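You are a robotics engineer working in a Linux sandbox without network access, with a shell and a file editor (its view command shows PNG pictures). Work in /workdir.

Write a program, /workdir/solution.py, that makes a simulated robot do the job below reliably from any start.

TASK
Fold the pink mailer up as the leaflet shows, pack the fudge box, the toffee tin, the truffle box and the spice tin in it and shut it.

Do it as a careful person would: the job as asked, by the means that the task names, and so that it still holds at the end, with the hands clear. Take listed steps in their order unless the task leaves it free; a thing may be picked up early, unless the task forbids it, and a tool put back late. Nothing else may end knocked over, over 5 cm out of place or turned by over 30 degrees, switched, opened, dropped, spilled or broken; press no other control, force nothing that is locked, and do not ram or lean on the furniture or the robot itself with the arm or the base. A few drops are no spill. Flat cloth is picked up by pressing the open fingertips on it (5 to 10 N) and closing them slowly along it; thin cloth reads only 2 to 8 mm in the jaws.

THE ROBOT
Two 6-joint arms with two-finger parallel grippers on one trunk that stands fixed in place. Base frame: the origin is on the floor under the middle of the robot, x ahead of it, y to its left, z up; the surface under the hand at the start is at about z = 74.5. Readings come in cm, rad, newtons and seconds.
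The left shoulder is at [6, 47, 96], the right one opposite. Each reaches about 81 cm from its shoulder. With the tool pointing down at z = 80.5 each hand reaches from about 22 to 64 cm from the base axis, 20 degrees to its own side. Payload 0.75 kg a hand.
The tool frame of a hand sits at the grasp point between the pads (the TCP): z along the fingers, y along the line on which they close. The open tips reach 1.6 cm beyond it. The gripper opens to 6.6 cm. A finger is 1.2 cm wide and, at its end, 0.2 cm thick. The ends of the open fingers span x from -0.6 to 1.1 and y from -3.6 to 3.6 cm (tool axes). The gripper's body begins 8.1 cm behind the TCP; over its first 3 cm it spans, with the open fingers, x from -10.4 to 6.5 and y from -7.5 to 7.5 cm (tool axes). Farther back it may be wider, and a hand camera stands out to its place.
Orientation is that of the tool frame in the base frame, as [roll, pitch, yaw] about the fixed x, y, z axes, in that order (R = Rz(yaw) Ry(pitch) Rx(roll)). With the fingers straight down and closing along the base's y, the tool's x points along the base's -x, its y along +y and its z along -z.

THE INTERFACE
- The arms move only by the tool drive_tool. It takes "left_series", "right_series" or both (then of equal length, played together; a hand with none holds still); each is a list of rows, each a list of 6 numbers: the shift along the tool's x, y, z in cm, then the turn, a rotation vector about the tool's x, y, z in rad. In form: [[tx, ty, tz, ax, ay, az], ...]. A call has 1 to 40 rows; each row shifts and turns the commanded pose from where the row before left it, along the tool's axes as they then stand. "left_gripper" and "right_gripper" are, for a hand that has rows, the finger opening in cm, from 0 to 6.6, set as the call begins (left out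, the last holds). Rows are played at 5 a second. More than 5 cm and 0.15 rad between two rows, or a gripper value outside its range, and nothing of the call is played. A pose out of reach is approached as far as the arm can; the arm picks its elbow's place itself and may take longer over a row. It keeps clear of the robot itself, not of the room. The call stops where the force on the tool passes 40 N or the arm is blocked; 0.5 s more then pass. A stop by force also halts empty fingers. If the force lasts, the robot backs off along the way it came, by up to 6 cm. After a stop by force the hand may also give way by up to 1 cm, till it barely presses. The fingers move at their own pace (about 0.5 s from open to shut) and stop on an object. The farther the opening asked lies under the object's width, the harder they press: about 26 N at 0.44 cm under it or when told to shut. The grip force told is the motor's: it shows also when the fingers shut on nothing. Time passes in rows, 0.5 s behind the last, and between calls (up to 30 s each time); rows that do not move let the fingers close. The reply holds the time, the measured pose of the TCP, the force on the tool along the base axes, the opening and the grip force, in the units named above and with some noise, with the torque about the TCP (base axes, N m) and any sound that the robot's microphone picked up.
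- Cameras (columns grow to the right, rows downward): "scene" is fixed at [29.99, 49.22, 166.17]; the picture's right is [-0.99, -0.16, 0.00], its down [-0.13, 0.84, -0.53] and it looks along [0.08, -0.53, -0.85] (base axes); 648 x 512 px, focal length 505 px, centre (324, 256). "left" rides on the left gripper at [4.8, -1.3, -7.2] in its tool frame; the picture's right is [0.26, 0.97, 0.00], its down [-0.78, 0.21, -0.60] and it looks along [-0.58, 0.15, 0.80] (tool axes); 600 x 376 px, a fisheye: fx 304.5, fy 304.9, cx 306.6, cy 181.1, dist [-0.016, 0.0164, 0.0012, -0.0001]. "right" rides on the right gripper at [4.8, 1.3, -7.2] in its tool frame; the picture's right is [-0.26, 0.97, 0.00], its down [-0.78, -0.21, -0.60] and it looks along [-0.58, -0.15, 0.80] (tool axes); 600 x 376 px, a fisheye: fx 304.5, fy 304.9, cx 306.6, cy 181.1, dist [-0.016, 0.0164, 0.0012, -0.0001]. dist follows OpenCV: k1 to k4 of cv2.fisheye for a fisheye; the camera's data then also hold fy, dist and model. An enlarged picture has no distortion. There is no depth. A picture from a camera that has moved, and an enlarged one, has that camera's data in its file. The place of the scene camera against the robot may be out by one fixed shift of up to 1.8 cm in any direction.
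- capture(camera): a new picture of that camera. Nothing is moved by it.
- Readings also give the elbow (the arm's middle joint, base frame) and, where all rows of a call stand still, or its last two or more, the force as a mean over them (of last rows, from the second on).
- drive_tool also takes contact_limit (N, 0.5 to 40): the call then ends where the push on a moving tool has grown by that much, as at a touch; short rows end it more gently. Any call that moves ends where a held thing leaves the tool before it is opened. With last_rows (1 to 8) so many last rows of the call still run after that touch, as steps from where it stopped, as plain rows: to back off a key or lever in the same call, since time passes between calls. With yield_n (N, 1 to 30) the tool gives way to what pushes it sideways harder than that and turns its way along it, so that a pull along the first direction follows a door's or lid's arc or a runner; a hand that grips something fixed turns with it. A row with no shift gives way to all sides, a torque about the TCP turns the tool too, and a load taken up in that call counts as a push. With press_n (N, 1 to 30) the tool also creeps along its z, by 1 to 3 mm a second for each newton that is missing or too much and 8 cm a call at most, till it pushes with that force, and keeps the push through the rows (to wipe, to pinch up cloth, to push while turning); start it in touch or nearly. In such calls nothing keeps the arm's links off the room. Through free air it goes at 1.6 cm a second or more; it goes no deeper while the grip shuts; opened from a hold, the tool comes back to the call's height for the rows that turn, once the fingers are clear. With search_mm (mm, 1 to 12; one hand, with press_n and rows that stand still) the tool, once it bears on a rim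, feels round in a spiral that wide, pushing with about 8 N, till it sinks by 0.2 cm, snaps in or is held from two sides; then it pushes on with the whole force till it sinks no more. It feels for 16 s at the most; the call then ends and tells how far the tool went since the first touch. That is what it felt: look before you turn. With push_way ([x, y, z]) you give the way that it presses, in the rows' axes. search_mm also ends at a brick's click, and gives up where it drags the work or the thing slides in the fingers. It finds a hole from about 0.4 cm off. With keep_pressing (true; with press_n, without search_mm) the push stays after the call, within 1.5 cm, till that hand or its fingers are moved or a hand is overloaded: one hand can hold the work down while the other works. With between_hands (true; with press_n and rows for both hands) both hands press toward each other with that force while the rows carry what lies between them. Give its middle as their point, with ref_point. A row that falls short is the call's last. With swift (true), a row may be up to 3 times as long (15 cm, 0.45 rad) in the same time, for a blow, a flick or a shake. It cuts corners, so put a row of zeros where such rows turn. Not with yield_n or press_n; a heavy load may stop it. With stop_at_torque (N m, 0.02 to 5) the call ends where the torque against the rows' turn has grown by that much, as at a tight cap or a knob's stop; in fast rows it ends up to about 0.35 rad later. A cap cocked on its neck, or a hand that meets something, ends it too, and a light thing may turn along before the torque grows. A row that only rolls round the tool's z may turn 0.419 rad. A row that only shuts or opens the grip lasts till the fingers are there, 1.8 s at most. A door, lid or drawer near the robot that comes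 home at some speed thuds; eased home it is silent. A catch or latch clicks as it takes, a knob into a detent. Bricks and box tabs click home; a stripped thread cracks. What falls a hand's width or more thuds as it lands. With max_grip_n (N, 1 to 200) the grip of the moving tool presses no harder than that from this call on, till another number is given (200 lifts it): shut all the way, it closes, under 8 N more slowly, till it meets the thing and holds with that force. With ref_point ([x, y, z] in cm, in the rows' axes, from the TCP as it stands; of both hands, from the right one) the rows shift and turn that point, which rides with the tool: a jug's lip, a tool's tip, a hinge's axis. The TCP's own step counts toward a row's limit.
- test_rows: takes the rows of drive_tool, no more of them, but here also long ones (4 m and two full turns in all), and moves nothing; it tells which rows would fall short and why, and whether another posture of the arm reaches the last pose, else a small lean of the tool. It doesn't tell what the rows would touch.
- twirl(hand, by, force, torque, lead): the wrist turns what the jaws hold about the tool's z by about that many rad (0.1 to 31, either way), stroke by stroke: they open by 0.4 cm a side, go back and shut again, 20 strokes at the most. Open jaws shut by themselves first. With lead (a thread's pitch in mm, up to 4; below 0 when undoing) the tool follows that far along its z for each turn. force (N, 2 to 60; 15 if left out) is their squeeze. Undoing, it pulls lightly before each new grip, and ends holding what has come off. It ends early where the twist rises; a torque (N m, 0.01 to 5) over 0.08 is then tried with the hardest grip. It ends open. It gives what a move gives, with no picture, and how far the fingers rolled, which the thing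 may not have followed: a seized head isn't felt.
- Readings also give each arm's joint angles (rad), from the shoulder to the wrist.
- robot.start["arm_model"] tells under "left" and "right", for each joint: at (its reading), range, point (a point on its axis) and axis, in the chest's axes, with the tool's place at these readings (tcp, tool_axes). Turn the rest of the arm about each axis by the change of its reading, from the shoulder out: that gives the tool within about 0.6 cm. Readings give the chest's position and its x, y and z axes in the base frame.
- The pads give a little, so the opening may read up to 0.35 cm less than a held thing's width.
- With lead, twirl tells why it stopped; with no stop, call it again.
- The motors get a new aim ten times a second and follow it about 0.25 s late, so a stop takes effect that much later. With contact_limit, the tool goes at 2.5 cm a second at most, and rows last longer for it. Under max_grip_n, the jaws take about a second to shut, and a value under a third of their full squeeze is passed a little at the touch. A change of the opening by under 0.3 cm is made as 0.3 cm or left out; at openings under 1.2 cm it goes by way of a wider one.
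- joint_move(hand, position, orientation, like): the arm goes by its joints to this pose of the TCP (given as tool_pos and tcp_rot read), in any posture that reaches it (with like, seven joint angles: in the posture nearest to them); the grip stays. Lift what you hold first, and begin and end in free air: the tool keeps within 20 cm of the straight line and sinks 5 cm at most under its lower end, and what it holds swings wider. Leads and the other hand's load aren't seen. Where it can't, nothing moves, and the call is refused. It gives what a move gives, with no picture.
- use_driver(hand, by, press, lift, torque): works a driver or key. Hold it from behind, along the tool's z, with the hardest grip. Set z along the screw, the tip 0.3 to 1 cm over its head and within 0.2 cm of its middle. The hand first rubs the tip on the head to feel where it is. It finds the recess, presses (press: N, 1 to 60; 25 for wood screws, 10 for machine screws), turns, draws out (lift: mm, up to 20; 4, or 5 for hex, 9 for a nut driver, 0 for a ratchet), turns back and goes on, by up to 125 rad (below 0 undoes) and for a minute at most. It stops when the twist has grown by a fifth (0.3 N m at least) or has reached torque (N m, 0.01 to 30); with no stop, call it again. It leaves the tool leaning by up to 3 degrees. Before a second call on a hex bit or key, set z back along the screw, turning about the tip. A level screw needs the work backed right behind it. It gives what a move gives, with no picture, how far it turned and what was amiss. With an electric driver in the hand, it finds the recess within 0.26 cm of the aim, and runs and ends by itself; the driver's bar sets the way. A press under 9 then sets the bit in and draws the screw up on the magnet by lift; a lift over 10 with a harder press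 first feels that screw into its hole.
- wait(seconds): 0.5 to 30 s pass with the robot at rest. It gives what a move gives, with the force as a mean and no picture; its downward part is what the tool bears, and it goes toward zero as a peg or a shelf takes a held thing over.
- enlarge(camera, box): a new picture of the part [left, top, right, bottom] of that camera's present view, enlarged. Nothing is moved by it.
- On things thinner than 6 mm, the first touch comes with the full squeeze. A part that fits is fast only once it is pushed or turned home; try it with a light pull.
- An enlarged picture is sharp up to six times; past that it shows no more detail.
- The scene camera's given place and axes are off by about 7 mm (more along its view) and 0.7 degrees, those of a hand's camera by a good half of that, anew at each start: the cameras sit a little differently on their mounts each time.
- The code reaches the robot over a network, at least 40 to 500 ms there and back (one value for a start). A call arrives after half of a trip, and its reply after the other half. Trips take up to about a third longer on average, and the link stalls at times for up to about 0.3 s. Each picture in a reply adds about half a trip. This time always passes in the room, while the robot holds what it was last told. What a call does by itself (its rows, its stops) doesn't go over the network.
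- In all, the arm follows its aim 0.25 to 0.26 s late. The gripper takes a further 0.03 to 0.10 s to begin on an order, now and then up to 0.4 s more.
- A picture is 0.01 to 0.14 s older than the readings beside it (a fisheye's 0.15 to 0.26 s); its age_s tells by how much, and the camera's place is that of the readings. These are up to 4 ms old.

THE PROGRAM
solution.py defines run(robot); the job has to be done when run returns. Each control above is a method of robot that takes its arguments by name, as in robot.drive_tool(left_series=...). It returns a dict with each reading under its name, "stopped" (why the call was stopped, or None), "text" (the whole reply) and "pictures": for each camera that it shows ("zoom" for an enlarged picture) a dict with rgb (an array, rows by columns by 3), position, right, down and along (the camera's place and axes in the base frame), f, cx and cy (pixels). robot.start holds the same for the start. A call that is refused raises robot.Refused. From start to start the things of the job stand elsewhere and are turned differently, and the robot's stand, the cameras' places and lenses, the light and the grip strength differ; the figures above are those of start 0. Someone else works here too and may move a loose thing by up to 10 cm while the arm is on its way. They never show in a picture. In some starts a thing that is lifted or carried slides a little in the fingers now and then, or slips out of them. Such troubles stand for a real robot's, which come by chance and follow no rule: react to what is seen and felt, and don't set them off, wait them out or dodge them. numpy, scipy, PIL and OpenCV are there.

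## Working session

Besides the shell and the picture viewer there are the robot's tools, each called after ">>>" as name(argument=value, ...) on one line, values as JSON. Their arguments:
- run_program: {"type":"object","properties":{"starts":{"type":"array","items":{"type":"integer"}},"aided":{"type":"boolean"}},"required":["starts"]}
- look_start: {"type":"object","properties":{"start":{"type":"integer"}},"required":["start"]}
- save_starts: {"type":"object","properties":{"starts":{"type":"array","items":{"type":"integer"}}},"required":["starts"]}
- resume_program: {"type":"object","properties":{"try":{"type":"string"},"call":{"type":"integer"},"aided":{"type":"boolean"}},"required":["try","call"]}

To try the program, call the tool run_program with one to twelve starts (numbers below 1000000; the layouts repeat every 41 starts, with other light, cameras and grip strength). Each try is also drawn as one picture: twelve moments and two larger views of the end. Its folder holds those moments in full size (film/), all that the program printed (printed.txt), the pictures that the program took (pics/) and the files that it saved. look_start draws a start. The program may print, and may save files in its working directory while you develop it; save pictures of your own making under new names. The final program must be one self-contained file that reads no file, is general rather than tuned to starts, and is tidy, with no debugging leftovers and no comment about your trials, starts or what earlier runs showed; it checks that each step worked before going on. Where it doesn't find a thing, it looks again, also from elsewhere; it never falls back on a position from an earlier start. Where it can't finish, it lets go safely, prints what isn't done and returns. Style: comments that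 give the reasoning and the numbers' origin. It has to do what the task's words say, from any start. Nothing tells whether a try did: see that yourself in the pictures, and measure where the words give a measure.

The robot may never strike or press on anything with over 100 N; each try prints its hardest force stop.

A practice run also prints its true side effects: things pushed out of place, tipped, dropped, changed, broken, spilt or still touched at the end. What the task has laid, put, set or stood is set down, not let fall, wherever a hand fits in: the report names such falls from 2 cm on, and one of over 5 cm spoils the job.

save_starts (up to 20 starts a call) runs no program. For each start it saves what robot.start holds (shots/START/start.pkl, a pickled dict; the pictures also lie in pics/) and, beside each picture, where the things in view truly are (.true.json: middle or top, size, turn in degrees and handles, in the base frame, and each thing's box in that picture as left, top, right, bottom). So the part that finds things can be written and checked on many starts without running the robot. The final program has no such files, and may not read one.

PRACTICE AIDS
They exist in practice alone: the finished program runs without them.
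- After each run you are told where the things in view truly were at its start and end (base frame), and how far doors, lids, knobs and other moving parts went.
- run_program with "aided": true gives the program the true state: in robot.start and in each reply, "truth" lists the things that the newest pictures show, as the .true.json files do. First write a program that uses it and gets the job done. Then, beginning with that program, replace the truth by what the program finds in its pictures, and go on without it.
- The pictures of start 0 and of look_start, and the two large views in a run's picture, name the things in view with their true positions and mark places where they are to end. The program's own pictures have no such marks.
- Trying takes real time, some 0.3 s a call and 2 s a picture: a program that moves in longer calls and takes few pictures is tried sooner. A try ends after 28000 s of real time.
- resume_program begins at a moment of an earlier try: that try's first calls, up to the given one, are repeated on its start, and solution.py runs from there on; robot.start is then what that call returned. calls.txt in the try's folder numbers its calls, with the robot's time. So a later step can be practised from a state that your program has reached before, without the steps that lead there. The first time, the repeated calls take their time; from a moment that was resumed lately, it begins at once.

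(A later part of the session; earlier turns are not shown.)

>>> run_program(starts=[20,21,22,23,24,25,26,27,28,29], aided=false)

```text
start 20: the program ran to its end; ended at 966 s after 364 calls; force stops 1, the hardest at 40 N; side effects: none; picture: runs/148_start20/film.png
truly, at the start (base frame, cm): pink mailer middle [30.1, -4.9, 74.6], turned -96.0 degrees; fudge box middle [35.8, 43.0, 76.3], turned 150.0 degrees; pink mailer inside top [30.5, -4.9, 74.8], turned -96.0 degrees; toffee tin middle [30.8, 35.5, 76.3], turned 139.0 degrees; truffle box middle [51.9, -38.0, 76.3], turned 111.0 degrees; spice tin middle [43.3, -40.6, 76.3], turned 100.0 degrees; pink mailer left wall top middle [31.6, 10.5, 74.6], turned to 0.0 degrees (shut 90.0, open 0.0); pink mailer left outer wall middle [31.3, 7.3, 74.6], turned to -0.0 degrees (shut 90.0, open 0.0); pink mailer left inner wall middle [31.9, 13.7, 74.6], turned to 0.0 degrees (shut 90.0, open 0.0); pink mailer left back ear middle [39.6, 5.7, 74.6], turned to 0.0 degrees (shut 90.0, open 0.0); pink mailer left front ear middle [22.8, 7.3, 74.6], turned to -0.0 degrees (shut 90.0, open 0.0); pink mailer left lid wing middle [48.1, 3.7, 74.6], turned to 0.0 degrees (shut 90.0, open 0.0); pink mailer back wall middle [38.6, -5.7, 74.6], turned to -0.0 degrees (shut 90.0, open 0.0); pink mailer right back ear middle [37.4, -17.1, 74.6], turned to 0.0 degrees (shut 90.0, open 0.0); pink mailer front wall middle [21.6, -4.1, 74.6], turned to 0.0 degrees (shut 90.0, open 0.0); pink mailer right outer wall middle [28.9, -17.1, 74.6], turned to -0.0 degrees (shut 90.0, open 0.0)
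truly, at the end (base frame, cm): pink mailer middle [36.1, 0.4, 74.6], turned -87.0 degrees; pink mailer left wall top middle [35.6, 9.4, 80.5], turned to 88.5 degrees (shut 90.0, open 0.0); pink mailer right wall top middle [36.6, -8.6, 80.5], turned to 82.8 degrees (shut 90.0, open 0.0); pink mailer lid middle [36.2, 0.4, 80.2], turned to 91.4 degrees (shut 90.0, open 0.0); pink mailer left lid wing middle [35.7, 8.6, 78.1], turned to 88.9 degrees (shut 90.0, open 0.0); pink mailer left inner wall middle [35.6, 9.0, 77.6], turned to 90.7 degrees (shut 90.0, open 0.0); pink mailer right lid wing middle [36.6, -7.9, 78.1], turned to 88.9 degrees (shut 90.0, open 0.0); pink mailer left outer wall middle [35.6, 9.7, 77.6], turned to 89.5 degrees (shut 90.0, open 0.0); pink mailer right inner wall middle [36.6, -8.3, 77.7], turned to 96.4 degrees (shut 90.0, open 0.0); pink mailer right outer wall middle [36.6, -9.0, 77.6], turned to 89.6 degrees (shut 90.0, open 0.0); pink mailer back wall middle [41.7, 0.7, 77.6], turned to 91.0 degrees (shut 90.0, open 0.0); pink mailer front wall middle [30.4, 0.0, 77.5], turned to 89.4 degrees (shut 90.0, open 0.0); pink mailer tuck flap middle [30.7, 0.1, 77.4], turned to 88.1 degrees (shut 90.0, open 0.0); mailer leaflet middle [72.9, -4.0, 87.8], turned -103.0 degrees; first sweets board middle [33.3, 39.3, 74.9], turned 146.0 degrees; second sweets board middle [47.6, -39.3, 74.9], turned 107.0 degrees
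truly, parts that move: pink mailer left wall top turns from 90 (shut) to 0 (open) degrees: 0 at the start, -0.3 to 93.2 on the way, 88.5 at the end; pink mailer left outer wall turns from 90 (shut) to 0 (open) degrees: -0 at the start, -0 to 90.4 on the way, 89.5 at the end; pink mailer left inner wall turns from 90 (shut) to 0 (open) degrees: 0 at the start, -0.3 to 109.7 on the way, 90.7 at the end; pink mailer left back ear turns from 90 (shut) to 0 (open) degrees: 0 at the start, 0 to 89.9 on the way, 89.5 at the end; pink mailer left front ear turns from 90 (shut) to 0 (open) degrees: -0 at the start, -0 to 89.9 on the way, 89.5 at the end; pink mailer left lid wing turns from 90 (shut) to 0 (open) degrees: 0 at the start, -0.1 to 106.4 on the way, 88.9 at the end; pink mailer back wall turns from 90 (shut) to 0 (open) degrees: -0 at the start, -0 to 91.3 on the way, 91 at the end; pink mailer right back ear turns from 90 (shut) to 0 (open) degrees: 0 at the start, 0 to 90 on the way, 89.5 at the end
Trying again: stopped in row 2 (left hand): the force on the tool passed its limit at 40 N (the readings are from after the stop); the commanded pose is now the measured one

start 21: the program ran to its end; ended at 975 s after 414 calls; force stops 1, the hardest at 40 N; side effects: none; picture: runs/148_start21/film.png
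truly, at the start (base frame, cm): pink mailer middle [31.2, 3.9, 74.6], turned -90.0 degrees; fudge box middle [32.0, 44.1, 76.3], turned -49.0 degrees; pink mailer inside top [31.6, 3.9, 74.8], turned -90.0 degrees; toffee tin middle [39.2, 49.5, 76.3], turned -60.0 degrees; truffle box middle [46.5, -28.5, 76.3], turned 174.0 degrees; spice tin middle [44.9, -37.3, 76.3], turned 163.0 degrees; pink mailer left inner wall middle [31.2, 22.6, 74.6], turned to 0.0 degrees (shut 90.0, open 0.0); pink mailer left wall top middle [31.2, 19.4, 74.6], turned to 0.0 degrees (shut 90.0, open 0.0); pink mailer left back ear middle [39.6, 15.4, 74.6], turned to 0.0 degrees (shut 90.0, open 0.0); pink mailer left outer wall middle [31.2, 16.1, 74.6], turned to -0.0 degrees (shut 90.0, open 0.0); pink mailer right outer wall middle [31.2, -8.4, 74.6], turned to -0.0 degrees (shut 90.0, open 0.0); pink mailer right wall top middle [31.3, -11.6, 74.6], turned to 0.0 degrees (shut 90.0, open 0.0); pink mailer right front ear middle [22.8, -7.6, 74.6], turned to -0.0 degrees (shut 90.0, open 0.0); pink mailer right inner wall middle [31.3, -14.8, 74.6], turned to 0.0 degrees (shut 90.0, open 0.0); pink mailer left lid wing middle [48.2, 14.3, 74.6], turned to 0.0 degrees (shut 90.0, open 0.0); pink mailer right back ear middle [39.7, -7.6, 74.6], turned to 0.0 degrees (shut 90.0, open 0.0)
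truly, at the end (base frame, cm): pink mailer middle [36.0, 0.7, 74.6], turned -81.0 degrees; pink mailer left wall top middle [34.6, 9.6, 80.5], turned to 87.5 degrees (shut 90.0, open 0.0); pink mailer right wall top middle [37.4, -8.2, 80.4], turned to 91.1 degrees (shut 90.0, open 0.0); pink mailer lid middle [36.1, 0.7, 80.2], turned to 91.4 degrees (shut 90.0, open 0.0); pink mailer left lid wing middle [34.8, 8.9, 78.1], turned to 88.9 degrees (shut 90.0, open 0.0); pink mailer back wall middle [41.5, 1.6, 77.6], turned to 91.0 degrees (shut 90.0, open 0.0); pink mailer left inner wall middle [34.7, 9.3, 77.6], turned to 91.8 degrees (shut 90.0, open 0.0); pink mailer left outer wall middle [34.6, 10.0, 77.6], turned to 89.5 degrees (shut 90.0, open 0.0); pink mailer right lid wing middle [37.3, -7.4, 78.1], turned to 88.9 degrees (shut 90.0, open 0.0); pink mailer front wall middle [30.4, -0.2, 77.5], turned to 89.4 degrees (shut 90.0, open 0.0); pink mailer right inner wall middle [37.3, -7.8, 77.6], turned to 88.2 degrees (shut 90.0, open 0.0); pink mailer tuck flap middle [30.7, -0.1, 77.4], turned to 88.1 degrees (shut 90.0, open 0.0); pink mailer right outer wall middle [37.5, -8.5, 77.6], turned to 89.5 degrees (shut 90.0, open 0.0); mailer leaflet middle [72.1, 14.2, 87.8], turned -79.0 degrees; second sweets board middle [45.7, -32.9, 74.9], turned 170.0 degrees; first sweets board middle [35.6, 46.8, 74.9], turned -53.0 degrees
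truly, parts that move: pink mailer left inner wall turns from 90 (shut) to 0 (open) degrees: 0 at the start, -20.6 to 104.2 on the way, 91.8 at the end; pink mailer left wall top turns from 90 (shut) to 0 (open) degrees: 0 at the start, -19.2 to 94.4 on the way, 87.5 at the end; pink mailer left back ear turns from 90 (shut) to 0 (open) degrees: 0 at the start, -1 to 89.8 on the way, 89.5 at the end; pink mailer left outer wall turns from 90 (shut) to 0 (open) degrees: -0 at the start, -5.4 to 90.3 on the way, 89.5 at the end; pink mailer right outer wall turns from 90 (shut) to 0 (open) degrees: -0 at the start, -0 to 90.4 on the way, 89.5 at the end; pink mailer right wall top turns from 90 (shut) to 0 (open) degrees: 0 at the start, -0.8 to 99 on the way, 91.1 at the end; pink mailer right front ear turns from 90 (shut) to 0 (open) degrees: -0 at the start, -0 to 90 on the way, 89.5 at the end; pink mailer right inner wall turns from 90 (shut) to 0 (open) degrees: 0 at the start, -0.7 to 101 on the way, 88.2 at the end
Trying again: stopped in row 5 (right hand): the force on the tool passed its limit at 40 N (the readings are from after the stop); the commanded pose is now the measured one

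start 22: the program ran to its end; ended at 998 s after 437 calls; force stops 0; side effects: none; picture: runs/148_start22/film.png
truly, at the start (base frame, cm): pink mailer middle [33.3, 6.0, 74.6], turned -85.0 degrees; fudge box middle [54.3, 42.4, 76.3], turned 93.0 degrees; pink mailer inside top [33.7, 6.0, 74.8], turned -85.0 degrees; toffee tin middle [45.3, 42.6, 76.3], turned 82.0 degrees; truffle box middle [45.7, -29.5, 76.3], turned -122.0 degrees; spice tin middle [53.0, -34.7, 76.3], turned -133.0 degrees; pink mailer right outer wall middle [34.4, -6.2, 74.6], turned to -0.0 degrees (shut 90.0, open 0.0); pink mailer left inner wall middle [31.6, 24.6, 74.6], turned to 0.0 degrees (shut 90.0, open 0.0); pink mailer right wall top middle [34.7, -9.4, 74.6], turned to 0.0 degrees (shut 90.0, open 0.0); pink mailer left wall top middle [31.8, 21.4, 74.6], turned to 0.0 degrees (shut 90.0, open 0.0); pink mailer left outer wall middle [32.1, 18.2, 74.6], turned to -0.0 degrees (shut 90.0, open 0.0); pink mailer right inner wall middle [35.0, -12.6, 74.6], turned to 0.0 degrees (shut 90.0, open 0.0); pink mailer left back ear middle [40.6, 18.2, 74.6], turned to 0.0 degrees (shut 90.0, open 0.0); pink mailer right back ear middle [42.7, -4.7, 74.6], turned to 0.0 degrees (shut 90.0, open 0.0); pink mailer right front ear middle [25.9, -6.2, 74.6], turned to -0.0 degrees (shut 90.0, open 0.0); pink mailer left front ear middle [23.8, 16.7, 74.6], turned to -0.0 degrees (shut 90.0, open 0.0)
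truly, at the end (base frame, cm): pink mailer middle [39.4, -1.3, 74.6], turned -108.0 degrees; fudge box middle [41.0, 4.2, 75.8], turned -17.0 degrees; pink mailer inside top [39.8, -1.4, 74.8], turned -108.0 degrees; toffee tin middle [42.1, -2.1, 75.8], turned -166.0 degrees; truffle box middle [37.5, -6.1, 75.8], turned -15.0 degrees; spice tin middle [37.3, -0.5, 75.8], turned -13.0 degrees; pink mailer right lid wing middle [40.2, -11.3, 86.1], turned to 58.7 degrees (shut 90.0, open 0.0); pink mailer right wall top middle [36.5, -9.8, 80.4], turned to 93.2 degrees (shut 90.0, open 0.0); pink mailer right outer wall middle [36.4, -10.1, 77.6], turned to 89.5 degrees (shut 90.0, open 0.0); pink mailer front wall middle [34.0, 0.5, 77.5], turned to 90.1 degrees (shut 90.0, open 0.0); pink mailer right inner wall middle [36.7, -9.5, 77.6], turned to 86.1 degrees (shut 90.0, open 0.0); pink mailer tuck flap middle [42.8, -2.4, 92.7], turned to 60.1 degrees (shut 90.0, open 0.0); pink mailer lid middle [44.8, -3.1, 85.9], turned to -1.8 degrees (shut 90.0, open 0.0); pink mailer left wall top middle [42.2, 7.3, 80.4], turned to 92.7 degrees (shut 90.0, open 0.0); pink mailer left inner wall middle [42.1, 6.9, 77.6], turned to 86.6 degrees (shut 90.0, open 0.0); pink mailer left outer wall middle [42.3, 7.6, 77.6], turned to 89.5 degrees (shut 90.0, open 0.0)
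truly, parts that move: pink mailer right outer wall turns from 90 (shut) to 0 (open) degrees: -0 at the start, -0 to 90.4 on the way, 89.5 at the end; pink mailer left inner wall turns from 90 (shut) to 0 (open) degrees: 0 at the start, -0.3 to 106.9 on the way, 86.6 at the end; pink mailer right wall top turns from 90 (shut) to 0 (open) degrees: 0 at the start, -0.5 to 99.3 on the way, 93.2 at the end; pink mailer left wall top turns from 90 (shut) to 0 (open) degrees: 0 at the start, -0.3 to 96.4 on the way, 92.7 at the end; pink mailer left outer wall turns from 90 (shut) to 0 (open) degrees: -0 at the start, -3.2 to 90.3 on the way, 89.5 at the end; pink mailer right inner wall turns from 90 (shut) to 0 (open) degrees: 0 at the start, -0.4 to 109.6 on the way, 86.1 at the end; pink mailer left back ear turns from 90 (shut) to 0 (open) degrees: 0 at the start, 0 to 89.8 on the way, 89.5 at the end; pink mailer right back ear turns from 90 (shut) to 0 (open) degrees: 0 at the start, 0 to 90 on the way, 89.5 at the end
Trying again: the card is not between the fingers
Trying again: a pose is out of reach
Trying again: a pose is out of reach
Trying again: a pose is out of reach
Trying again: a pose is out of reach
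Trying again: a pose is out of reach
Trying again: a pose is out of reach
Trying again: a pose is out of reach
Trying again: a pose is out of reach
Trying again: a pose is out of reach
Trying again: a pose is out of reach
Trying again: a pose is out of reach
Stopped: the lid does not stay shut. Not done: shut

start 23: the program ran to its end; ended at 1022 s after 414 calls; force stops 0; side effects: none; picture: runs/148_start23/film.png
truly, at the start (base frame, cm): pink mailer middle [25.4, -8.6, 74.6], turned -80.0 degrees; fudge box middle [44.4, 28.8, 76.3], turned 41.0 degrees; pink mailer inside top [25.8, -8.6, 74.8], turned -80.0 degrees; toffee tin middle [39.0, 35.9, 76.3], turned 30.0 degrees; truffle box middle [46.0, -46.4, 76.3], turned -2.0 degrees; spice tin middle [46.9, -37.4, 76.3], turned -13.0 degrees; pink mailer left back ear middle [31.6, 4.2, 74.6], turned to 0.0 degrees (shut 90.0, open 0.0); pink mailer left lid wing middle [40.2, 4.6, 74.6], turned to 0.0 degrees (shut 90.0, open 0.0); pink mailer left outer wall middle [23.1, 3.4, 74.6], turned to -0.0 degrees (shut 90.0, open 0.0); pink mailer left wall top middle [22.6, 6.6, 74.6], turned to 0.0 degrees (shut 90.0, open 0.0); pink mailer left inner wall middle [22.0, 9.7, 74.6], turned to 0.0 degrees (shut 90.0, open 0.0); pink mailer back wall middle [33.8, -7.1, 74.6], turned to -0.0 degrees (shut 90.0, open 0.0); pink mailer lid middle [42.0, -5.6, 74.6], turned to -0.0 degrees (shut 90.0, open 0.0); pink mailer tuck flap middle [49.9, -4.1, 74.6], turned to -0.0 degrees (shut 90.0, open 0.0); pink mailer left front ear middle [15.0, 1.1, 74.6], turned to -0.0 degrees (shut 90.0, open 0.0); pink mailer right back ear middle [35.7, -18.4, 74.6], turned to 0.0 degrees (shut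 90.0, open 0.0)
truly, at the end (base frame, cm): pink mailer middle [34.7, 0.0, 74.6], turned -89.0 degrees; pink mailer right wall top middle [34.8, -9.1, 80.5], turned to 88.7 degrees (shut 90.0, open 0.0); pink mailer lid middle [34.7, 0.0, 80.2], turned to 91.3 degrees (shut 90.0, open 0.0); pink mailer front wall middle [29.0, -0.1, 77.5], turned to 89.3 degrees (shut 90.0, open 0.0); pink mailer left wall top middle [34.6, 9.0, 80.5], turned to 90.1 degrees (shut 90.0, open 0.0); pink mailer tuck flap middle [29.3, -0.1, 77.4], turned to 88.2 degrees (shut 90.0, open 0.0); pink mailer right lid wing middle [34.8, -8.3, 78.1], turned to 88.9 degrees (shut 90.0, open 0.0); pink mailer right inner wall middle [34.8, -8.7, 77.6], turned to 90.6 degrees (shut 90.0, open 0.0); pink mailer right outer wall middle [34.8, -9.4, 77.6], turned to 89.5 degrees (shut 90.0, open 0.0); pink mailer left lid wing middle [34.7, 8.2, 78.1], turned to 88.9 degrees (shut 90.0, open 0.0); pink mailer left inner wall middle [34.6, 8.6, 77.6], turned to 89.2 degrees (shut 90.0, open 0.0); pink mailer back wall middle [40.3, 0.0, 77.6], turned to 91.1 degrees (shut 90.0, open 0.0); pink mailer left outer wall middle [34.6, 9.3, 77.6], turned to 89.5 degrees (shut 90.0, open 0.0); mailer leaflet middle [66.8, -0.3, 87.8], turned -92.0 degrees; first sweets board middle [41.7, 32.3, 74.9], turned 37.0 degrees; second sweets board middle [46.5, -41.9, 74.9], turned -6.0 degrees
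truly, parts that move: pink mailer left back ear turns from 90 (shut) to 0 (open) degrees: 0 at the start, 0 to 89.8 on the way, 89.5 at the end; pink mailer left lid wing turns from 90 (shut) to 0 (open) degrees: 0 at the start, 0 to 106.7 on the way, 88.9 at the end; pink mailer left outer wall turns from 90 (shut) to 0 (open) degrees: -0 at the start, -0 to 90.3 on the way, 89.5 at the end; pink mailer left wall top turns from 90 (shut) to 0 (open) degrees: 0 at the start, -0.9 to 94.3 on the way, 90.1 at the end; pink mailer left inner wall turns from 90 (shut) to 0 (open) degrees: 0 at the start, -0.4 to 107.1 on the way, 89.2 at the end; pink mailer back wall turns from 90 (shut) to 0 (open) degrees: -0 at the start, -0.4 to 91.3 on the way, 91.1 at the end; pink mailer lid turns from 90 (shut) to 0 (open) degrees: -0 at the start, -1.5 to 91.4 on the way, 91.3 at the end; pink mailer tuck flap turns from 90 (shut) to 0 (open) degrees: -0 at the start, -1.4 to 112.6 on the way, 88.2 at the end

start 24: the program ran to its end; ended at 1058 s after 429 calls; force stops 0; side effects: none; picture: runs/148_start24/film.png
truly, at the start (base frame, cm): pink mailer middle [35.1, -0.3, 74.6], turned -86.0 degrees; fudge box middle [52.9, 40.7, 76.3], turned 100.0 degrees; pink mailer inside top [35.5, -0.2, 74.8], turned -86.0 degrees; toffee tin middle [43.9, 39.8, 76.3], turned 89.0 degrees; truffle box middle [32.4, -39.8, 76.3], turned -27.0 degrees; spice tin middle [37.1, -32.1, 76.3], turned -38.0 degrees; pink mailer right outer wall middle [35.9, -12.5, 74.6], turned to -0.0 degrees (shut 90.0, open 0.0); pink mailer left outer wall middle [34.3, 12.0, 74.6], turned to -0.0 degrees (shut 90.0, open 0.0); pink mailer left wall top middle [34.1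, 15.2, 74.6], turned to 0.0 degrees (shut 90.0, open 0.0); pink mailer right wall top middle [36.1, -15.7, 74.6], turned to 0.0 degrees (shut 90.0, open 0.0); pink mailer right front ear middle [27.5, -12.3, 74.6], turned to -0.0 degrees (shut 90.0, open 0.0); pink mailer left inner wall middle [33.9, 18.4, 74.6], turned to 0.0 degrees (shut 90.0, open 0.0); pink mailer left front ear middle [25.9, 10.6, 74.6], turned to -0.0 degrees (shut 90.0, open 0.0); pink mailer right inner wall middle [36.4, -18.9, 74.6], turned to 0.0 degrees (shut 90.0, open 0.0); pink mailer left back ear middle [42.7, 11.8, 74.6], turned to 0.0 degrees (shut 90.0, open 0.0); pink mailer right back ear middle [44.3, -11.1, 74.6], turned to 0.0 degrees (shut 90.0, open 0.0)
truly, at the end (base frame, cm): pink mailer middle [35.8, 0.3, 74.6], turned -92.0 degrees; pink mailer right wall top middle [35.5, -8.7, 80.4], turned to 93.6 degrees (shut 90.0, open 0.0); pink mailer left wall top middle [36.1, 9.3, 80.5], turned to 88.1 degrees (shut 90.0, open 0.0); pink mailer right lid wing middle [35.5, -7.9, 78.1], turned to 88.9 degrees (shut 90.0, open 0.0); pink mailer lid middle [35.8, 0.3, 80.2], turned to 91.2 degrees (shut 90.0, open 0.0); pink mailer right outer wall middle [35.5, -9.1, 77.6], turned to 89.5 degrees (shut 90.0, open 0.0); pink mailer right inner wall middle [35.5, -8.3, 77.6], turned to 85.6 degrees (shut 90.0, open 0.0); pink mailer back wall middle [41.4, 0.1, 77.6], turned to 91.2 degrees (shut 90.0, open 0.0); pink mailer left lid wing middle [36.1, 8.5, 78.1], turned to 88.9 degrees (shut 90.0, open 0.0); pink mailer left inner wall middle [36.0, 8.9, 77.6], turned to 91.2 degrees (shut 90.0, open 0.0); pink mailer left outer wall middle [36.1, 9.6, 77.6], turned to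 89.5 degrees (shut 90.0, open 0.0); pink mailer front wall middle [30.1, 0.5, 77.5], turned to 89.2 degrees (shut 90.0, open 0.0); pink mailer tuck flap middle [30.4, 0.5, 77.4], turned to 88.3 degrees (shut 90.0, open 0.0); second sweets board middle [34.7, -36.0, 74.9], turned -31.0 degrees; mailer leaflet middle [76.1, -1.7, 87.8], turned -96.0 degrees; first sweets board middle [48.4, 40.2, 74.9], turned 96.0 degrees
truly, parts that move: pink mailer right outer wall turns from 90 (shut) to 0 (open) degrees: -0 at the start, -6.1 to 90.5 on the way, 89.5 at the end; pink mailer left outer wall turns from 90 (shut) to 0 (open) degrees: -0 at the start, -0 to 90.4 on the way, 89.5 at the end; pink mailer left wall top turns from 90 (shut) to 0 (open) degrees: 0 at the start, -0.1 to 95.8 on the way, 88.1 at the end; pink mailer right wall top turns from 90 (shut) to 0 (open) degrees: 0 at the start, -0.7 to 99 on the way, 93.6 at the end; pink mailer right front ear turns from 90 (shut) to 0 (open) degrees: -0 at the start, -0 to 90.7 on the way, 89.5 at the end; pink mailer left inner wall turns from 90 (shut) to 0 (open) degrees: 0 at the start, 0 to 110 on the way, 91.2 at the end; pink mailer left front ear turns from 90 (shut) to 0 (open) degrees: -0 at the start, -0 to 90 on the way, 89.5 at the end; pink mailer right inner wall turns from 90 (shut) to 0 (open) degrees: 0 at the start, -0.4 to 109.6 on the way, 85.6 at the end

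start 25: the program ran to its end; ended at 1064 s after 392 calls; force stops 0; side effects: none; picture: runs/148_start25/film.png
truly, at the start (base frame, cm): pink mailer middle [30.6, -2.6, 74.6], turned -88.0 degrees; fudge box middle [50.5, 21.9, 76.3], turned -7.0 degrees; pink mailer inside top [31.0, -2.6, 74.8], turned -88.0 degrees; toffee tin middle [52.2, 30.7, 76.3], turned -18.0 degrees; truffle box middle [45.2, -47.1, 76.3], turned 45.0 degrees; spice tin middle [39.2, -40.4, 76.3], turned 34.0 degrees; pink mailer left outer wall middle [30.2, 9.7, 74.6], turned to -0.0 degrees (shut 90.0, open 0.0); pink mailer left back ear middle [38.7, 9.1, 74.6], turned to 0.0 degrees (shut 90.0, open 0.0); pink mailer left wall top middle [30.1, 12.9, 74.6], turned to 0.0 degrees (shut 90.0, open 0.0); pink mailer left inner wall middle [30.1, 16.1, 74.6], turned to 0.0 degrees (shut 90.0, open 0.0); pink mailer left front ear middle [21.8, 8.7, 74.6], turned to -0.0 degrees (shut 90.0, open 0.0); pink mailer back wall middle [39.1, -2.3, 74.6], turned to -0.0 degrees (shut 90.0, open 0.0); pink mailer left lid wing middle [47.3, 8.2, 74.6], turned to 0.0 degrees (shut 90.0, open 0.0); pink mailer front wall middle [22.0, -2.8, 74.6], turned to 0.0 degrees (shut 90.0, open 0.0); pink mailer right outer wall middle [30.9, -14.8, 74.6], turned to -0.0 degrees (shut 90.0, open 0.0); pink mailer right wall top middle [31.0, -18.0, 74.6], turned to 0.0 degrees (shut 90.0, open 0.0)
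truly, at the end (base frame, cm): pink mailer middle [35.3, 0.5, 74.6], turned -88.0 degrees; pink mailer right wall top middle [35.7, -8.5, 80.4], turned to 93.7 degrees (shut 90.0, open 0.0); pink mailer lid middle [35.3, 0.5, 80.2], turned to 91.5 degrees (shut 90.0, open 0.0); pink mailer right lid wing middle [35.7, -7.7, 78.1], turned to 88.9 degrees (shut 90.0, open 0.0); pink mailer right inner wall middle [35.6, -8.1, 77.6], turned to 85.6 degrees (shut 90.0, open 0.0); pink mailer right outer wall middle [35.7, -8.8, 77.6], turned to 89.5 degrees (shut 90.0, open 0.0); pink mailer front wall middle [29.6, 0.3, 77.5], turned to 89.5 degrees (shut 90.0, open 0.0); pink mailer tuck flap middle [29.9, 0.3, 77.4], turned to 88.1 degrees (shut 90.0, open 0.0); pink mailer back wall middle [40.9, 0.8, 77.6], turned to 90.9 degrees (shut 90.0, open 0.0); pink mailer left wall top middle [34.9, 9.5, 80.4], turned to 92.9 degrees (shut 90.0, open 0.0); pink mailer left lid wing middle [35.0, 8.8, 78.1], turned to 88.9 degrees (shut 90.0, open 0.0); pink mailer left inner wall middle [34.9, 9.2, 77.6], turned to 86.4 degrees (shut 90.0, open 0.0); pink mailer left outer wall middle [34.9, 9.9, 77.6], turned to 89.5 degrees (shut 90.0, open 0.0); mailer leaflet middle [73.9, 0.7, 87.8], turned -95.0 degrees; first sweets board middle [51.3, 26.3, 74.9], turned -11.0 degrees; second sweets board middle [42.2, -43.7, 74.9], turned 41.0 degrees
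truly, parts that move: pink mailer left outer wall turns from 90 (shut) to 0 (open) degrees: -0 at the start, -0 to 90.4 on the way, 89.5 at the end; pink mailer left back ear turns from 90 (shut) to 0 (open) degrees: 0 at the start, 0 to 90 on the way, 89.5 at the end; pink mailer left wall top turns from 90 (shut) to 0 (open) degrees: 0 at the start, -0.6 to 96 on the way, 92.9 at the end; pink mailer left inner wall turns from 90 (shut) to 0 (open) degrees: 0 at the start, -0.5 to 102.5 on the way, 86.4 at the end; pink mailer left front ear turns from 90 (shut) to 0 (open) degrees: -0 at the start, -0 to 89.8 on the way, 89.5 at the end; pink mailer back wall turns from 90 (shut) to 0 (open) degrees: -0 at the start, -0 to 91.3 on the way, 90.9 at the end; pink mailer left lid wing turns from 90 (shut) to 0 (open) degrees: 0 at the start, 0 to 108.5 on the way, 88.9 at the end; pink mailer front wall turns from 90 (shut) to 0 (open) degrees: 0 at the start, 0 to 90.1 on the way, 89.5 at the end
Trying again: the truffle box is not where it was

start 26: the program ran to its end; ended at 1001 s after 420 calls; force stops 1, the hardest at 40 N; side effects: none; picture: runs/148_start26/film.png
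truly, at the start (base frame, cm): pink mailer middle [22.6, 2.3, 74.6], turned -84.0 degrees; fudge box middle [40.1, 35.4, 76.3], turned -158.0 degrees; pink mailer inside top [23.0, 2.3, 74.8], turned -84.0 degrees; toffee tin middle [42.9, 26.8, 76.3], turned -169.0 degrees; truffle box middle [39.6, -31.2, 76.3], turned -116.0 degrees; spice tin middle [47.4, -35.7, 76.3], turned -127.0 degrees; pink mailer left back ear middle [29.7, 14.6, 74.6], turned to 0.0 degrees (shut 90.0, open 0.0); pink mailer left lid wing middle [38.4, 14.4, 74.6], turned to 0.0 degrees (shut 90.0, open 0.0); pink mailer back wall middle [31.1, 3.2, 74.6], turned to -0.0 degrees (shut 90.0, open 0.0); pink mailer lid middle [39.5, 4.1, 74.6], turned to -0.0 degrees (shut 90.0, open 0.0); pink mailer left outer wall middle [21.3, 14.5, 74.6], turned to -0.0 degrees (shut 90.0, open 0.0); pink mailer left wall top middle [20.9, 17.7, 74.6], turned to 0.0 degrees (shut 90.0, open 0.0); pink mailer left inner wall middle [20.6, 20.8, 74.6], turned to 0.0 degrees (shut 90.0, open 0.0); pink mailer tuck flap middle [47.4, 5.0, 74.6], turned to -0.0 degrees (shut 90.0, open 0.0); first sweets board middle [41.5, 31.1, 74.9], turned -162.0 degrees; pink mailer right back ear middle [32.2, -8.2, 74.6], turned to 0.0 degrees (shut 90.0, open 0.0)
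truly, at the end (base frame, cm): pink mailer middle [38.3, 0.6, 74.6], turned -84.0 degrees; pink mailer right wall top middle [39.2, -8.3, 80.4], turned to 91.8 degrees (shut 90.0, open 0.0); pink mailer left wall top middle [37.4, 9.6, 80.5], turned to 88.6 degrees (shut 90.0, open 0.0); pink mailer front wall middle [32.6, 0.1, 77.5], turned to 89.2 degrees (shut 90.0, open 0.0); pink mailer lid middle [38.3, 0.6, 80.2], turned to 91.2 degrees (shut 90.0, open 0.0); pink mailer tuck flap middle [32.9, 0.1, 77.4], turned to 88.4 degrees (shut 90.0, open 0.0); pink mailer right lid wing middle [39.1, -7.6, 78.1], turned to 88.9 degrees (shut 90.0, open 0.0); pink mailer right inner wall middle [39.1, -8.0, 77.6], turned to 87.4 degrees (shut 90.0, open 0.0); pink mailer right outer wall middle [39.2, -8.7, 77.6], turned to 89.5 degrees (shut 90.0, open 0.0); pink mailer left lid wing middle [37.5, 8.8, 78.1], turned to 88.9 degrees (shut 90.0, open 0.0); pink mailer back wall middle [43.9, 1.2, 77.6], turned to 91.2 degrees (shut 90.0, open 0.0); pink mailer left inner wall middle [37.5, 9.2, 77.6], turned to 90.7 degrees (shut 90.0, open 0.0); pink mailer left outer wall middle [37.4, 10.0, 77.6], turned to 89.5 degrees (shut 90.0, open 0.0); mailer leaflet middle [66.5, -1.9, 87.8], turned -90.0 degrees; second sweets board middle [43.0, -31.2, 74.9], turned -124.0 degrees; first sweets board middle [42.0, 31.3, 74.9], turned -160.0 degrees
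truly, parts that move: pink mailer left back ear turns from 90 (shut) to 0 (open) degrees: 0 at the start, 0 to 91.9 on the way, 89.5 at the end; pink mailer left lid wing turns from 90 (shut) to 0 (open) degrees: 0 at the start, 0 to 105.7 on the way, 88.9 at the end; pink mailer back wall turns from 90 (shut) to 0 (open) degrees: -0 at the start, -0 to 91.3 on the way, 91.2 at the end; pink mailer lid turns from 90 (shut) to 0 (open) degrees: -0 at the start, -2.5 to 91.2 on the way, 91.2 at the end; pink mailer left outer wall turns from 90 (shut) to 0 (open) degrees: -0 at the start, -6.4 to 90.5 on the way, 89.5 at the end; pink mailer left wall top turns from 90 (shut) to 0 (open) degrees: 0 at the start, -0.5 to 90.3 on the way, 88.6 at the end; pink mailer left inner wall turns from 90 (shut) to 0 (open) degrees: 0 at the start, -0.2 to 109.5 on the way, 90.7 at the end; pink mailer tuck flap turns from 90 (shut) to 0 (open) degrees: -0 at the start, -2.2 to 113.4 on the way, 88.4 at the end
Trying again: stopped in row 12 (left hand): the force on the tool passed its limit at 40 N (the readings are from after the stop); the commanded pose is now the measured one

start 27: the program ran to its end; ended at 954 s after 411 calls; force stops 0; side effects: none; picture: runs/148_start27/film.png
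truly, at the start (base frame, cm): pink mailer middle [30.6, -6.4, 74.6], turned -94.0 degrees; fudge box middle [39.2, 42.5, 76.3], turned -153.0 degrees; pink mailer inside top [31.0, -6.4, 74.8], turned -94.0 degrees; toffee tin middle [42.7, 34.2, 76.3], turned -164.0 degrees; truffle box middle [30.3, -38.5, 76.3], turned -76.0 degrees; spice tin middle [39.1, -36.9, 76.3], turned -87.0 degrees; pink mailer left inner wall middle [31.9, 12.3, 74.6], turned to 0.0 degrees (shut 90.0, open 0.0); pink mailer left wall top middle [31.7, 9.1, 74.6], turned to 0.0 degrees (shut 90.0, open 0.0); pink mailer left outer wall middle [31.4, 5.9, 74.6], turned to -0.0 degrees (shut 90.0, open 0.0); pink mailer right outer wall middle [29.8, -18.6, 74.6], turned to -0.0 degrees (shut 90.0, open 0.0); pink mailer right back ear middle [38.2, -18.4, 74.6], turned to 0.0 degrees (shut 90.0, open 0.0); pink mailer right wall top middle [29.6, -21.8, 74.6], turned to 0.0 degrees (shut 90.0, open 0.0); pink mailer back wall middle [39.2, -6.9, 74.6], turned to -0.0 degrees (shut 90.0, open 0.0); pink mailer left back ear middle [39.8, 4.5, 74.6], turned to 0.0 degrees (shut 90.0, open 0.0); pink mailer left front ear middle [23.0, 5.7, 74.6], turned to -0.0 degrees (shut 90.0, open 0.0); pink mailer right inner wall middle [29.3, -25.0, 74.6], turned to 0.0 degrees (shut 90.0, open 0.0)
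truly, at the end (base frame, cm): pink mailer middle [36.4, 0.7, 74.6], turned -87.0 degrees; pink mailer right wall top middle [36.9, -8.3, 80.4], turned to 90.5 degrees (shut 90.0, open 0.0); pink mailer right lid wing middle [36.9, -7.5, 78.1], turned to 88.9 degrees (shut 90.0, open 0.0); pink mailer left wall top middle [35.9, 9.7, 80.5], turned to 87.0 degrees (shut 90.0, open 0.0); pink mailer right outer wall middle [36.9, -8.6, 77.6], turned to 89.5 degrees (shut 90.0, open 0.0); pink mailer right inner wall middle [36.8, -7.9, 77.6], turned to 88.8 degrees (shut 90.0, open 0.0); pink mailer lid middle [36.4, 0.7, 80.2], turned to 91.5 degrees (shut 90.0, open 0.0); pink mailer back wall middle [42.0, 1.0, 77.6], turned to 90.9 degrees (shut 90.0, open 0.0); pink mailer left lid wing middle [36.0, 9.0, 78.1], turned to 88.9 degrees (shut 90.0, open 0.0); pink mailer left inner wall middle [35.9, 9.3, 77.6], turned to 92.3 degrees (shut 90.0, open 0.0); pink mailer left outer wall middle [35.9, 10.1, 77.6], turned to 89.5 degrees (shut 90.0, open 0.0); pink mailer front wall middle [30.7, 0.4, 77.5], turned to 89.4 degrees (shut 90.0, open 0.0); mailer leaflet middle [72.4, -5.6, 87.8], turned -91.0 degrees; second sweets board middle [34.7, -37.7, 74.9], turned -80.0 degrees; first sweets board middle [41.0, 38.3, 74.9], turned -157.0 degrees
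truly, parts that move: pink mailer left inner wall turns from 90 (shut) to 0 (open) degrees: 0 at the start, -0.6 to 109.7 on the way, 92.3 at the end; pink mailer left wall top turns from 90 (shut) to 0 (open) degrees: 0 at the start, -0.6 to 94.9 on the way, 87 at the end; pink mailer left outer wall turns from 90 (shut) to 0 (open) degrees: -0 at the start, -0 to 90.4 on the way, 89.5 at the end; pink mailer right outer wall turns from 90 (shut) to 0 (open) degrees: -0 at the start, -5.4 to 90.4 on the way, 89.5 at the end; pink mailer right back ear turns from 90 (shut) to 0 (open) degrees: 0 at the start, 0 to 90 on the way, 89.5 at the end; pink mailer right wall top turns from 90 (shut) to 0 (open) degrees: 0 at the start, -0.9 to 99.2 on the way, 90.5 at the end; pink mailer back wall turns from 90 (shut) to 0 (open) degrees: -0 at the start, -0 to 91.3 on the way, 90.9 at the end; pink mailer left back ear turns from 90 (shut) to 0 (open) degrees: 0 at the start, 0 to 89.9 on the way, 89.5 at the end

start 28: the program ran to its end; ended at 1114 s after 417 calls; force stops 0; side effects: none; picture: runs/148_start28/film.png
truly, at the start (base frame, cm): pink mailer middle [34.5, -15.6, 74.6], turned -86.0 degrees; fudge box middle [39.5, 31.6, 76.3], turned -151.0 degrees; pink mailer inside top [34.9, -15.6, 74.8], turned -86.0 degrees; toffee tin middle [43.2, 23.4, 76.3], turned -162.0 degrees; truffle box middle [54.3, -45.8, 76.3], turned 169.0 degrees; spice tin middle [52.0, -54.5, 76.3], turned 158.0 degrees; pink mailer right inner wall middle [35.7, -34.3, 74.6], turned to 0.0 degrees (shut 90.0, open 0.0); pink mailer right wall top middle [35.5, -31.1, 74.6], turned to 0.0 degrees (shut 90.0, open 0.0); pink mailer right outer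 wall middle [35.3, -27.9, 74.6], turned to -0.0 degrees (shut 90.0, open 0.0); pink mailer right back ear middle [43.6, -26.6, 74.6], turned to 0.0 degrees (shut 90.0, open 0.0); second sweets board middle [53.1, -50.1, 74.9], turned 165.0 degrees; pink mailer right lid wing middle [52.2, -24.9, 74.6], turned to 0.0 degrees (shut 90.0, open 0.0); pink mailer right front ear middle [26.8, -27.6, 74.6], turned to -0.0 degrees (shut 90.0, open 0.0); pink mailer left wall top middle [33.6, -0.2, 74.6], turned to 0.0 degrees (shut 90.0, open 0.0); pink mailer left inner wall middle [33.4, 3.0, 74.6], turned to 0.0 degrees (shut 90.0, open 0.0); pink mailer left front ear middle [25.4, -4.7, 74.6], turned to -0.0 degrees (shut 90.0, open 0.0)
truly, at the end (base frame, cm): pink mailer left wall top middle [34.7, 9.6, 80.5], turned to 86.3 degrees (shut 90.0, open 0.0); pink mailer left front ear middle [31.5, 9.7, 77.4], turned to 89.5 degrees (shut 90.0, open 0.0); pink mailer left lid wing middle [34.7, 8.8, 78.1], turned to 88.9 degrees (shut 90.0, open 0.0); pink mailer left inner wall middle [34.7, 9.2, 77.6], turned to 93.0 degrees (shut 90.0, open 0.0); pink mailer left outer wall middle [34.7, 9.9, 77.6], turned to 89.5 degrees (shut 90.0, open 0.0); pink mailer right wall top middle [34.1, -8.5, 80.4], turned to 91.5 degrees (shut 90.0, open 0.0); pink mailer lid middle [34.4, 0.6, 80.2], turned to 91.5 degrees (shut 90.0, open 0.0); pink mailer front wall middle [28.7, 0.8, 77.5], turned to 89.5 degrees (shut 90.0, open 0.0); pink mailer tuck flap middle [29.0, 0.7, 77.4], turned to 88.1 degrees (shut 90.0, open 0.0); pink mailer right lid wing middle [34.2, -7.7, 78.1], turned to 88.9 degrees (shut 90.0, open 0.0); pink mailer back wall middle [40.0, 0.4, 77.6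], turned to 90.9 degrees (shut 90.0, open 0.0); pink mailer right inner wall middle [34.1, -8.1, 77.6], turned to 87.8 degrees (shut 90.0, open 0.0); pink mailer right outer wall middle [34.1, -8.8, 77.6], turned to 89.5 degrees (shut 90.0, open 0.0); first sweets board middle [41.4, 27.5, 74.9], turned -155.0 degrees; mailer leaflet middle [76.2, -10.2, 87.8], turned -89.0 degrees
truly, parts that move: pink mailer right inner wall turns from 90 (shut) to 0 (open) degrees: 0 at the start, 0 to 100.9 on the way, 87.8 at the end; pink mailer right wall top turns from 90 (shut) to 0 (open) degrees: 0 at the start, -0.3 to 99.2 on the way, 91.5 at the end; pink mailer right outer wall turns from 90 (shut) to 0 (open) degrees: -0 at the start, -6.7 to 90.4 on the way, 89.5 at the end; pink mailer right back ear turns from 90 (shut) to 0 (open) degrees: 0 at the start, -0.8 to 90 on the way, 89.5 at the end; pink mailer right lid wing turns from 90 (shut) to 0 (open) degrees: 0 at the start, 0 to 109.9 on the way, 88.9 at the end; pink mailer right front ear turns from 90 (shut) to 0 (open) degrees: -0 at the start, -0 to 90 on the way, 89.5 at the end; pink mailer left wall top turns from 90 (shut) to 0 (open) degrees: 0 at the start, -0.9 to 89.4 on the way, 86.3 at the end; pink mailer left inner wall turns from 90 (shut) to 0 (open) degrees: 0 at the start, -0.8 to 109.6 on the way, 93 at the end
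Trying again: the toffee tin is not in the hand
Trying again: the truffle box is not where it was
Trying again: an arm fell short

start 29: the program ran to its end; ended at 1178 s after 445 calls; force stops 2, the hardest at 70 N; side effects: none; picture: runs/148_start29/film.png
truly, at the start (base frame, cm): pink mailer middle [23.9, -5.6, 74.6], turned -87.0 degrees; fudge box middle [48.0, 32.6, 76.3], turned 73.0 degrees; pink mailer inside top [24.3, -5.6, 74.8], turned -87.0 degrees; toffee tin middle [39.6, 35.8, 76.3], turned 62.0 degrees; truffle box middle [35.2, -43.9, 76.3], turned -95.0 degrees; spice tin middle [44.1, -45.3, 76.3], turned -106.0 degrees; pink mailer left back ear middle [31.7, 6.3, 74.6], turned to 0.0 degrees (shut 90.0, open 0.0); pink mailer left lid wing middle [40.3, 5.6, 74.6], turned to 0.0 degrees (shut 90.0, open 0.0); pink mailer left outer wall middle [23.2, 6.6, 74.6], turned to -0.0 degrees (shut 90.0, open 0.0); pink mailer left wall top middle [23.0, 9.8, 74.6], turned to 0.0 degrees (shut 90.0, open 0.0); pink mailer right back ear middle [33.0, -16.6, 74.6], turned to 0.0 degrees (shut 90.0, open 0.0); pink mailer left inner wall middle [22.9, 13.0, 74.6], turned to 0.0 degrees (shut 90.0, open 0.0); pink mailer right lid wing middle [41.5, -15.0, 74.6], turned to 0.0 degrees (shut 90.0, open 0.0); pink mailer right inner wall middle [25.0, -24.3, 74.6], turned to 0.0 degrees (shut 90.0, open 0.0); pink mailer back wall middle [32.5, -5.1, 74.6], turned to -0.0 degrees (shut 90.0, open 0.0); pink mailer right wall top middle [24.8, -21.1, 74.6], turned to 0.0 degrees (shut 90.0, open 0.0)
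truly, at the end (base frame, cm): pink mailer middle [35.4, 0.3, 74.6], turned -82.0 degrees; pink mailer left wall top middle [34.2, 9.2, 80.5], turned to 81.5 degrees (shut 90.0, open 0.0); pink mailer right wall top middle [36.6, -8.6, 80.5], turned to 90.3 degrees (shut 90.0, open 0.0); pink mailer lid middle [35.5, 0.3, 80.2], turned to 91.5 degrees (shut 90.0, open 0.0); pink mailer front wall middle [29.8, -0.5, 77.5], turned to 89.4 degrees (shut 90.0, open 0.0); pink mailer tuck flap middle [30.1, -0.4, 77.4], turned to 88.1 degrees (shut 90.0, open 0.0); pink mailer left lid wing middle [34.4, 8.5, 78.1], turned to 88.9 degrees (shut 90.0, open 0.0); pink mailer right lid wing middle [36.6, -7.9, 78.1], turned to 88.9 degrees (shut 90.0, open 0.0); pink mailer left inner wall middle [34.3, 8.9, 77.7], turned to 97.7 degrees (shut 90.0, open 0.0); pink mailer right inner wall middle [36.6, -8.3, 77.6], turned to 89.0 degrees (shut 90.0, open 0.0); pink mailer right outer wall middle [36.7, -9.0, 77.6], turned to 89.5 degrees (shut 90.0, open 0.0); pink mailer left outer wall middle [34.2, 9.6, 77.6], turned to 89.6 degrees (shut 90.0, open 0.0); pink mailer back wall middle [41.0, 1.1, 77.6], turned to 91.0 degrees (shut 90.0, open 0.0); first sweets board middle [43.8, 34.2, 74.9], turned 69.0 degrees; mailer leaflet middle [69.3, -8.0, 87.8], turned -83.0 degrees; second sweets board middle [39.7, -44.6, 74.9], turned -99.0 degrees
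truly, parts that move: pink mailer left back ear turns from 90 (shut) to 0 (open) degrees: 0 at the start, -7.4 to 124.2 on the way, 89.5 at the end; pink mailer left lid wing turns from 90 (shut) to 0 (open) degrees: 0 at the start, -14.1 to 107.4 on the way, 88.9 at the end; pink mailer left outer wall turns from 90 (shut) to 0 (open) degrees: -0 at the start, -0 to 92.6 on the way, 89.6 at the end; pink mailer left wall top turns from 90 (shut) to 0 (open) degrees: 0 at the start, -0.7 to 82.9 on the way, 81.5 at the end; pink mailer right back ear turns from 90 (shut) to 0 (open) degrees: 0 at the start, -1.6 to 90 on the way, 89.5 at the end; pink mailer left inner wall turns from 90 (shut) to 0 (open) degrees: 0 at the start, -0.7 to 110.6 on the way, 97.7 at the end; pink mailer right lid wing turns from 90 (shut) to 0 (open) degrees: 0 at the start, 0 to 106.5 on the way, 88.9 at the end; pink mailer right inner wall turns from 90 (shut) to 0 (open) degrees: 0 at the start, 0 to 109.6 on the way, 89 at the end
Trying again: stopped in row 22 (left hand): the force on the tool passed its limit at 70 N (the readings are from after the stop); the commanded pose is now the measured one
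Trying again: stopped in row 3 (right hand): the force on the tool passed its limit at 44 N (the readings are from after the stop); the commanded pose is now the measured one
Trying again: the truffle box is not where it was
```

```bash
cd /workdir; ls runs/148_start29/pics | wc -l; ls runs/148_start29/film; cat > /tmp/w/m.py <<'EOF'
import sys,glob,cv2,numpy as np,json,re
# per start: the hand picture in which the packed, still open tray shows the most of the four items' colours
ims=[]
for d in sorted(glob.glob(f'/workdir/runs/{sys.argv[1]}_start*')):
    P=sorted(glob.glob(d+'/pics/*_left.png')+glob.glob(d+'/pics/*_right.png'))
    best=None
    for p in P[-26:]:
        im=cv2.imread(p); h=cv2.cvtColor(im,cv2.COLOR_BGR2HSV)
        pur=((h[...,0]>122)&(h[...,0]<150)&(h[...,1]>90)&(h[...,2]>50)); s=pur.sum()
        if s>80: best=(s,p,im,pur) if best is None or p>=P[-14] and 0 or s>best[0] and 0 else best; last=(s,p,im,pur)
    C=[]
    for p in P[-22:]:
        im=cv2.imread(p); h=cv2.cvtColor(im,cv2.COLOR_BGR2HSV)
        pur=((h[...,0]>118)&(h[...,0]<152)&(h[...,1]>80)&(h[...,2]>45)); C.append((pur.sum(),p))
    print(d[-7:],[(int(s),p.split('/')[-1][:5]) for s,p in C if s>150])
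EOF
tools/py /tmp/w/m.py 148 | cut -c1-260; grep -n "Trying\|Stopped" runs/148_start29/printed.txt | cut -c1-100; awk '{print $3}' runs/148_start29/calls.txt | sort | uniq -c; head -c 600 runs/148_start29/calls.txt | head -3
```

```text
212
00_0s.png
01_57s.png
02_92s.png
03_134s.png
04_199s.png
05_290s.png
06_362s.png
07_504s.png
08_696s.png
09_912s.png
10_1016s.png
11_1178s.png
start20 []
start21 []
start22 []
start23 []
start24 []
start25 []
start26 []
start27 []
start28 []
start29 []
1:Trying again: stopped in row 22 (left hand): the force on the tool passed its limit at 70 N (the r
2:Trying again: stopped in row 3 (right hand): the force on the tool passed its limit at 44 N (the r
3:Trying again: the truffle box is not where it was
    445 s
1 1.7 s drive_tool
2 2.0 s capture
3 2.6 s capture
```

```bash
cd /workdir; ls runs/148_start29/pics | tr '\n' ' ' | sed 's/[0-9]*_[a-z]*.json //g' | cut -c1-1500; cat tools/mont.py
```

```text
000_left.png 000_right.png 000_scene.png 002_left.png 003_right.png 006_left.png 007_right.png 011_right.png 015_right.png 018_left.png 019_right.png 021_left.png 022_right.png 025_left.png 026_right.png 028_left.png 029_right.png 032_left.png 033_right.png 058_left.png 059_right.png 076_left.png 077_right.png 085_left.png 086_right.png 109_left.png 110_right.png 124_left.png 125_right.png 134_left.png 135_right.png 143_left.png 144_right.png 153_left.png 154_right.png 162_left.png 163_right.png 181_left.png 182_right.png 200_left.png 201_right.png 210_left.png 211_right.png 218_right.png 236_right.png 238_right.png 245_left.png 246_right.png 248_left.png 249_right.png 256_right.png 275_left.png 276_right.png 278_left.png 279_right.png 286_right.png 303_right.png 305_right.png 315_left.png 316_right.png 318_left.png 319_right.png 325_left.png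 339_left.png 341_left.png 349_left.png 350_right.png 352_left.png 353_right.png 362_left.png 363_right.png 365_left.png 367_left.png 369_left.png 381_left.png 382_right.png 385_left.png 387_left.png 389_left.png 400_left.png 401_right.png 403_right.png 405_right.png 407_right.png 413_left.png 414_right.png 416_right.png 418_right.png 421_right.png 430_left.png 431_right.png 433_right.png 435_right.png 437_right.png 448_left.png 449_right.png 458_left.png 459_right.png 472_left.png 473_right.png 478_left.png 479_right.png 490_left.png 491_right.png 497_left.png 498_right.png 
import sys, cv2, numpy as np, glob, os
# usage: mont.py run cols scale patterns...   (run: 'last' or number)
run=sys.argv[1]; cols=int(sys.argv[2]); sc=float(sys.argv[3])
ds=sorted(glob.glob('/workdir/runs/*'))
d=ds[-1] if run=='last' else [x for x in ds if os.path.basename(x).startswith(run)][-1]
fs=[]
for p in sys.argv[4:]: fs+=sorted(glob.glob(f'{d}/pics/{p}*.png')) or sorted(glob.glob(f'{d}/{p}*.png'))
ims=[]
for f in fs:
    a=cv2.imread(f); a=cv2.resize(a,None,fx=sc,fy=sc,interpolation=cv2.INTER_AREA if sc<1 else cv2.INTER_CUBIC)
    cv2.putText(a,os.path.basename(f)[:-4],(3,14),0,.5,(0,255,0),1); ims.append(a)
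rows=[]
for k in range(0,len(ims),cols):
    r=ims[k:k+cols]; h=max(a.shape[0] for a in r)
    rows.append(np.hstack([np.pad(a,((0,h-a.shape[0]),(0,0),(0,0))) for a in r]))
w=max(r.shape[1] for r in rows)
cv2.imwrite('/workdir/pics/a.png',np.vstack([np.pad(r,((0,0),(0,w-r.shape[1]),(0,0))) for r in rows]))
print(d,len(ims))
```

```bash
cd /workdir; cat > tools/packed.py <<'EOF'
import sys,glob,cv2,numpy as np
# per start: the look that follows the last item's placing (first left/right pair after the last run of single pictures)
ims=[]
for d in sorted(glob.glob(f'/workdir/runs/{sys.argv[1]}_start*')):
    P=sorted(glob.glob(d+'/pics/*_left.png')+glob.glob(d+'/pics/*_right.png')); N=[int(p.split('/')[-1].split('_')[0]) for p in P]
    single=[i for i in range(len(P)) if N[i]+1 not in N and N[i]-1 not in N]
    for p in P[single[-1]+1:single[-1]+3]:
        a=cv2.imread(p)[:300,70:530]; a=cv2.resize(np.uint8(255*(a/255.)**0.75),None,fx=.7,fy=.7,interpolation=cv2.INTER_AREA); cv2.putText(a,d.split('start')[1],(3,16),0,.6,(0,255,0),2); ims.append(a)
while len(ims)%4: ims.append(0*ims[0])
cv2.imwrite('/workdir/pics/a.png',np.vstack([np.hstack(ims[k:k+4]) for k in range(0,len(ims),4)]))
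EOF
tools/py tools/packed.py 148
```

```text
(no output)
```

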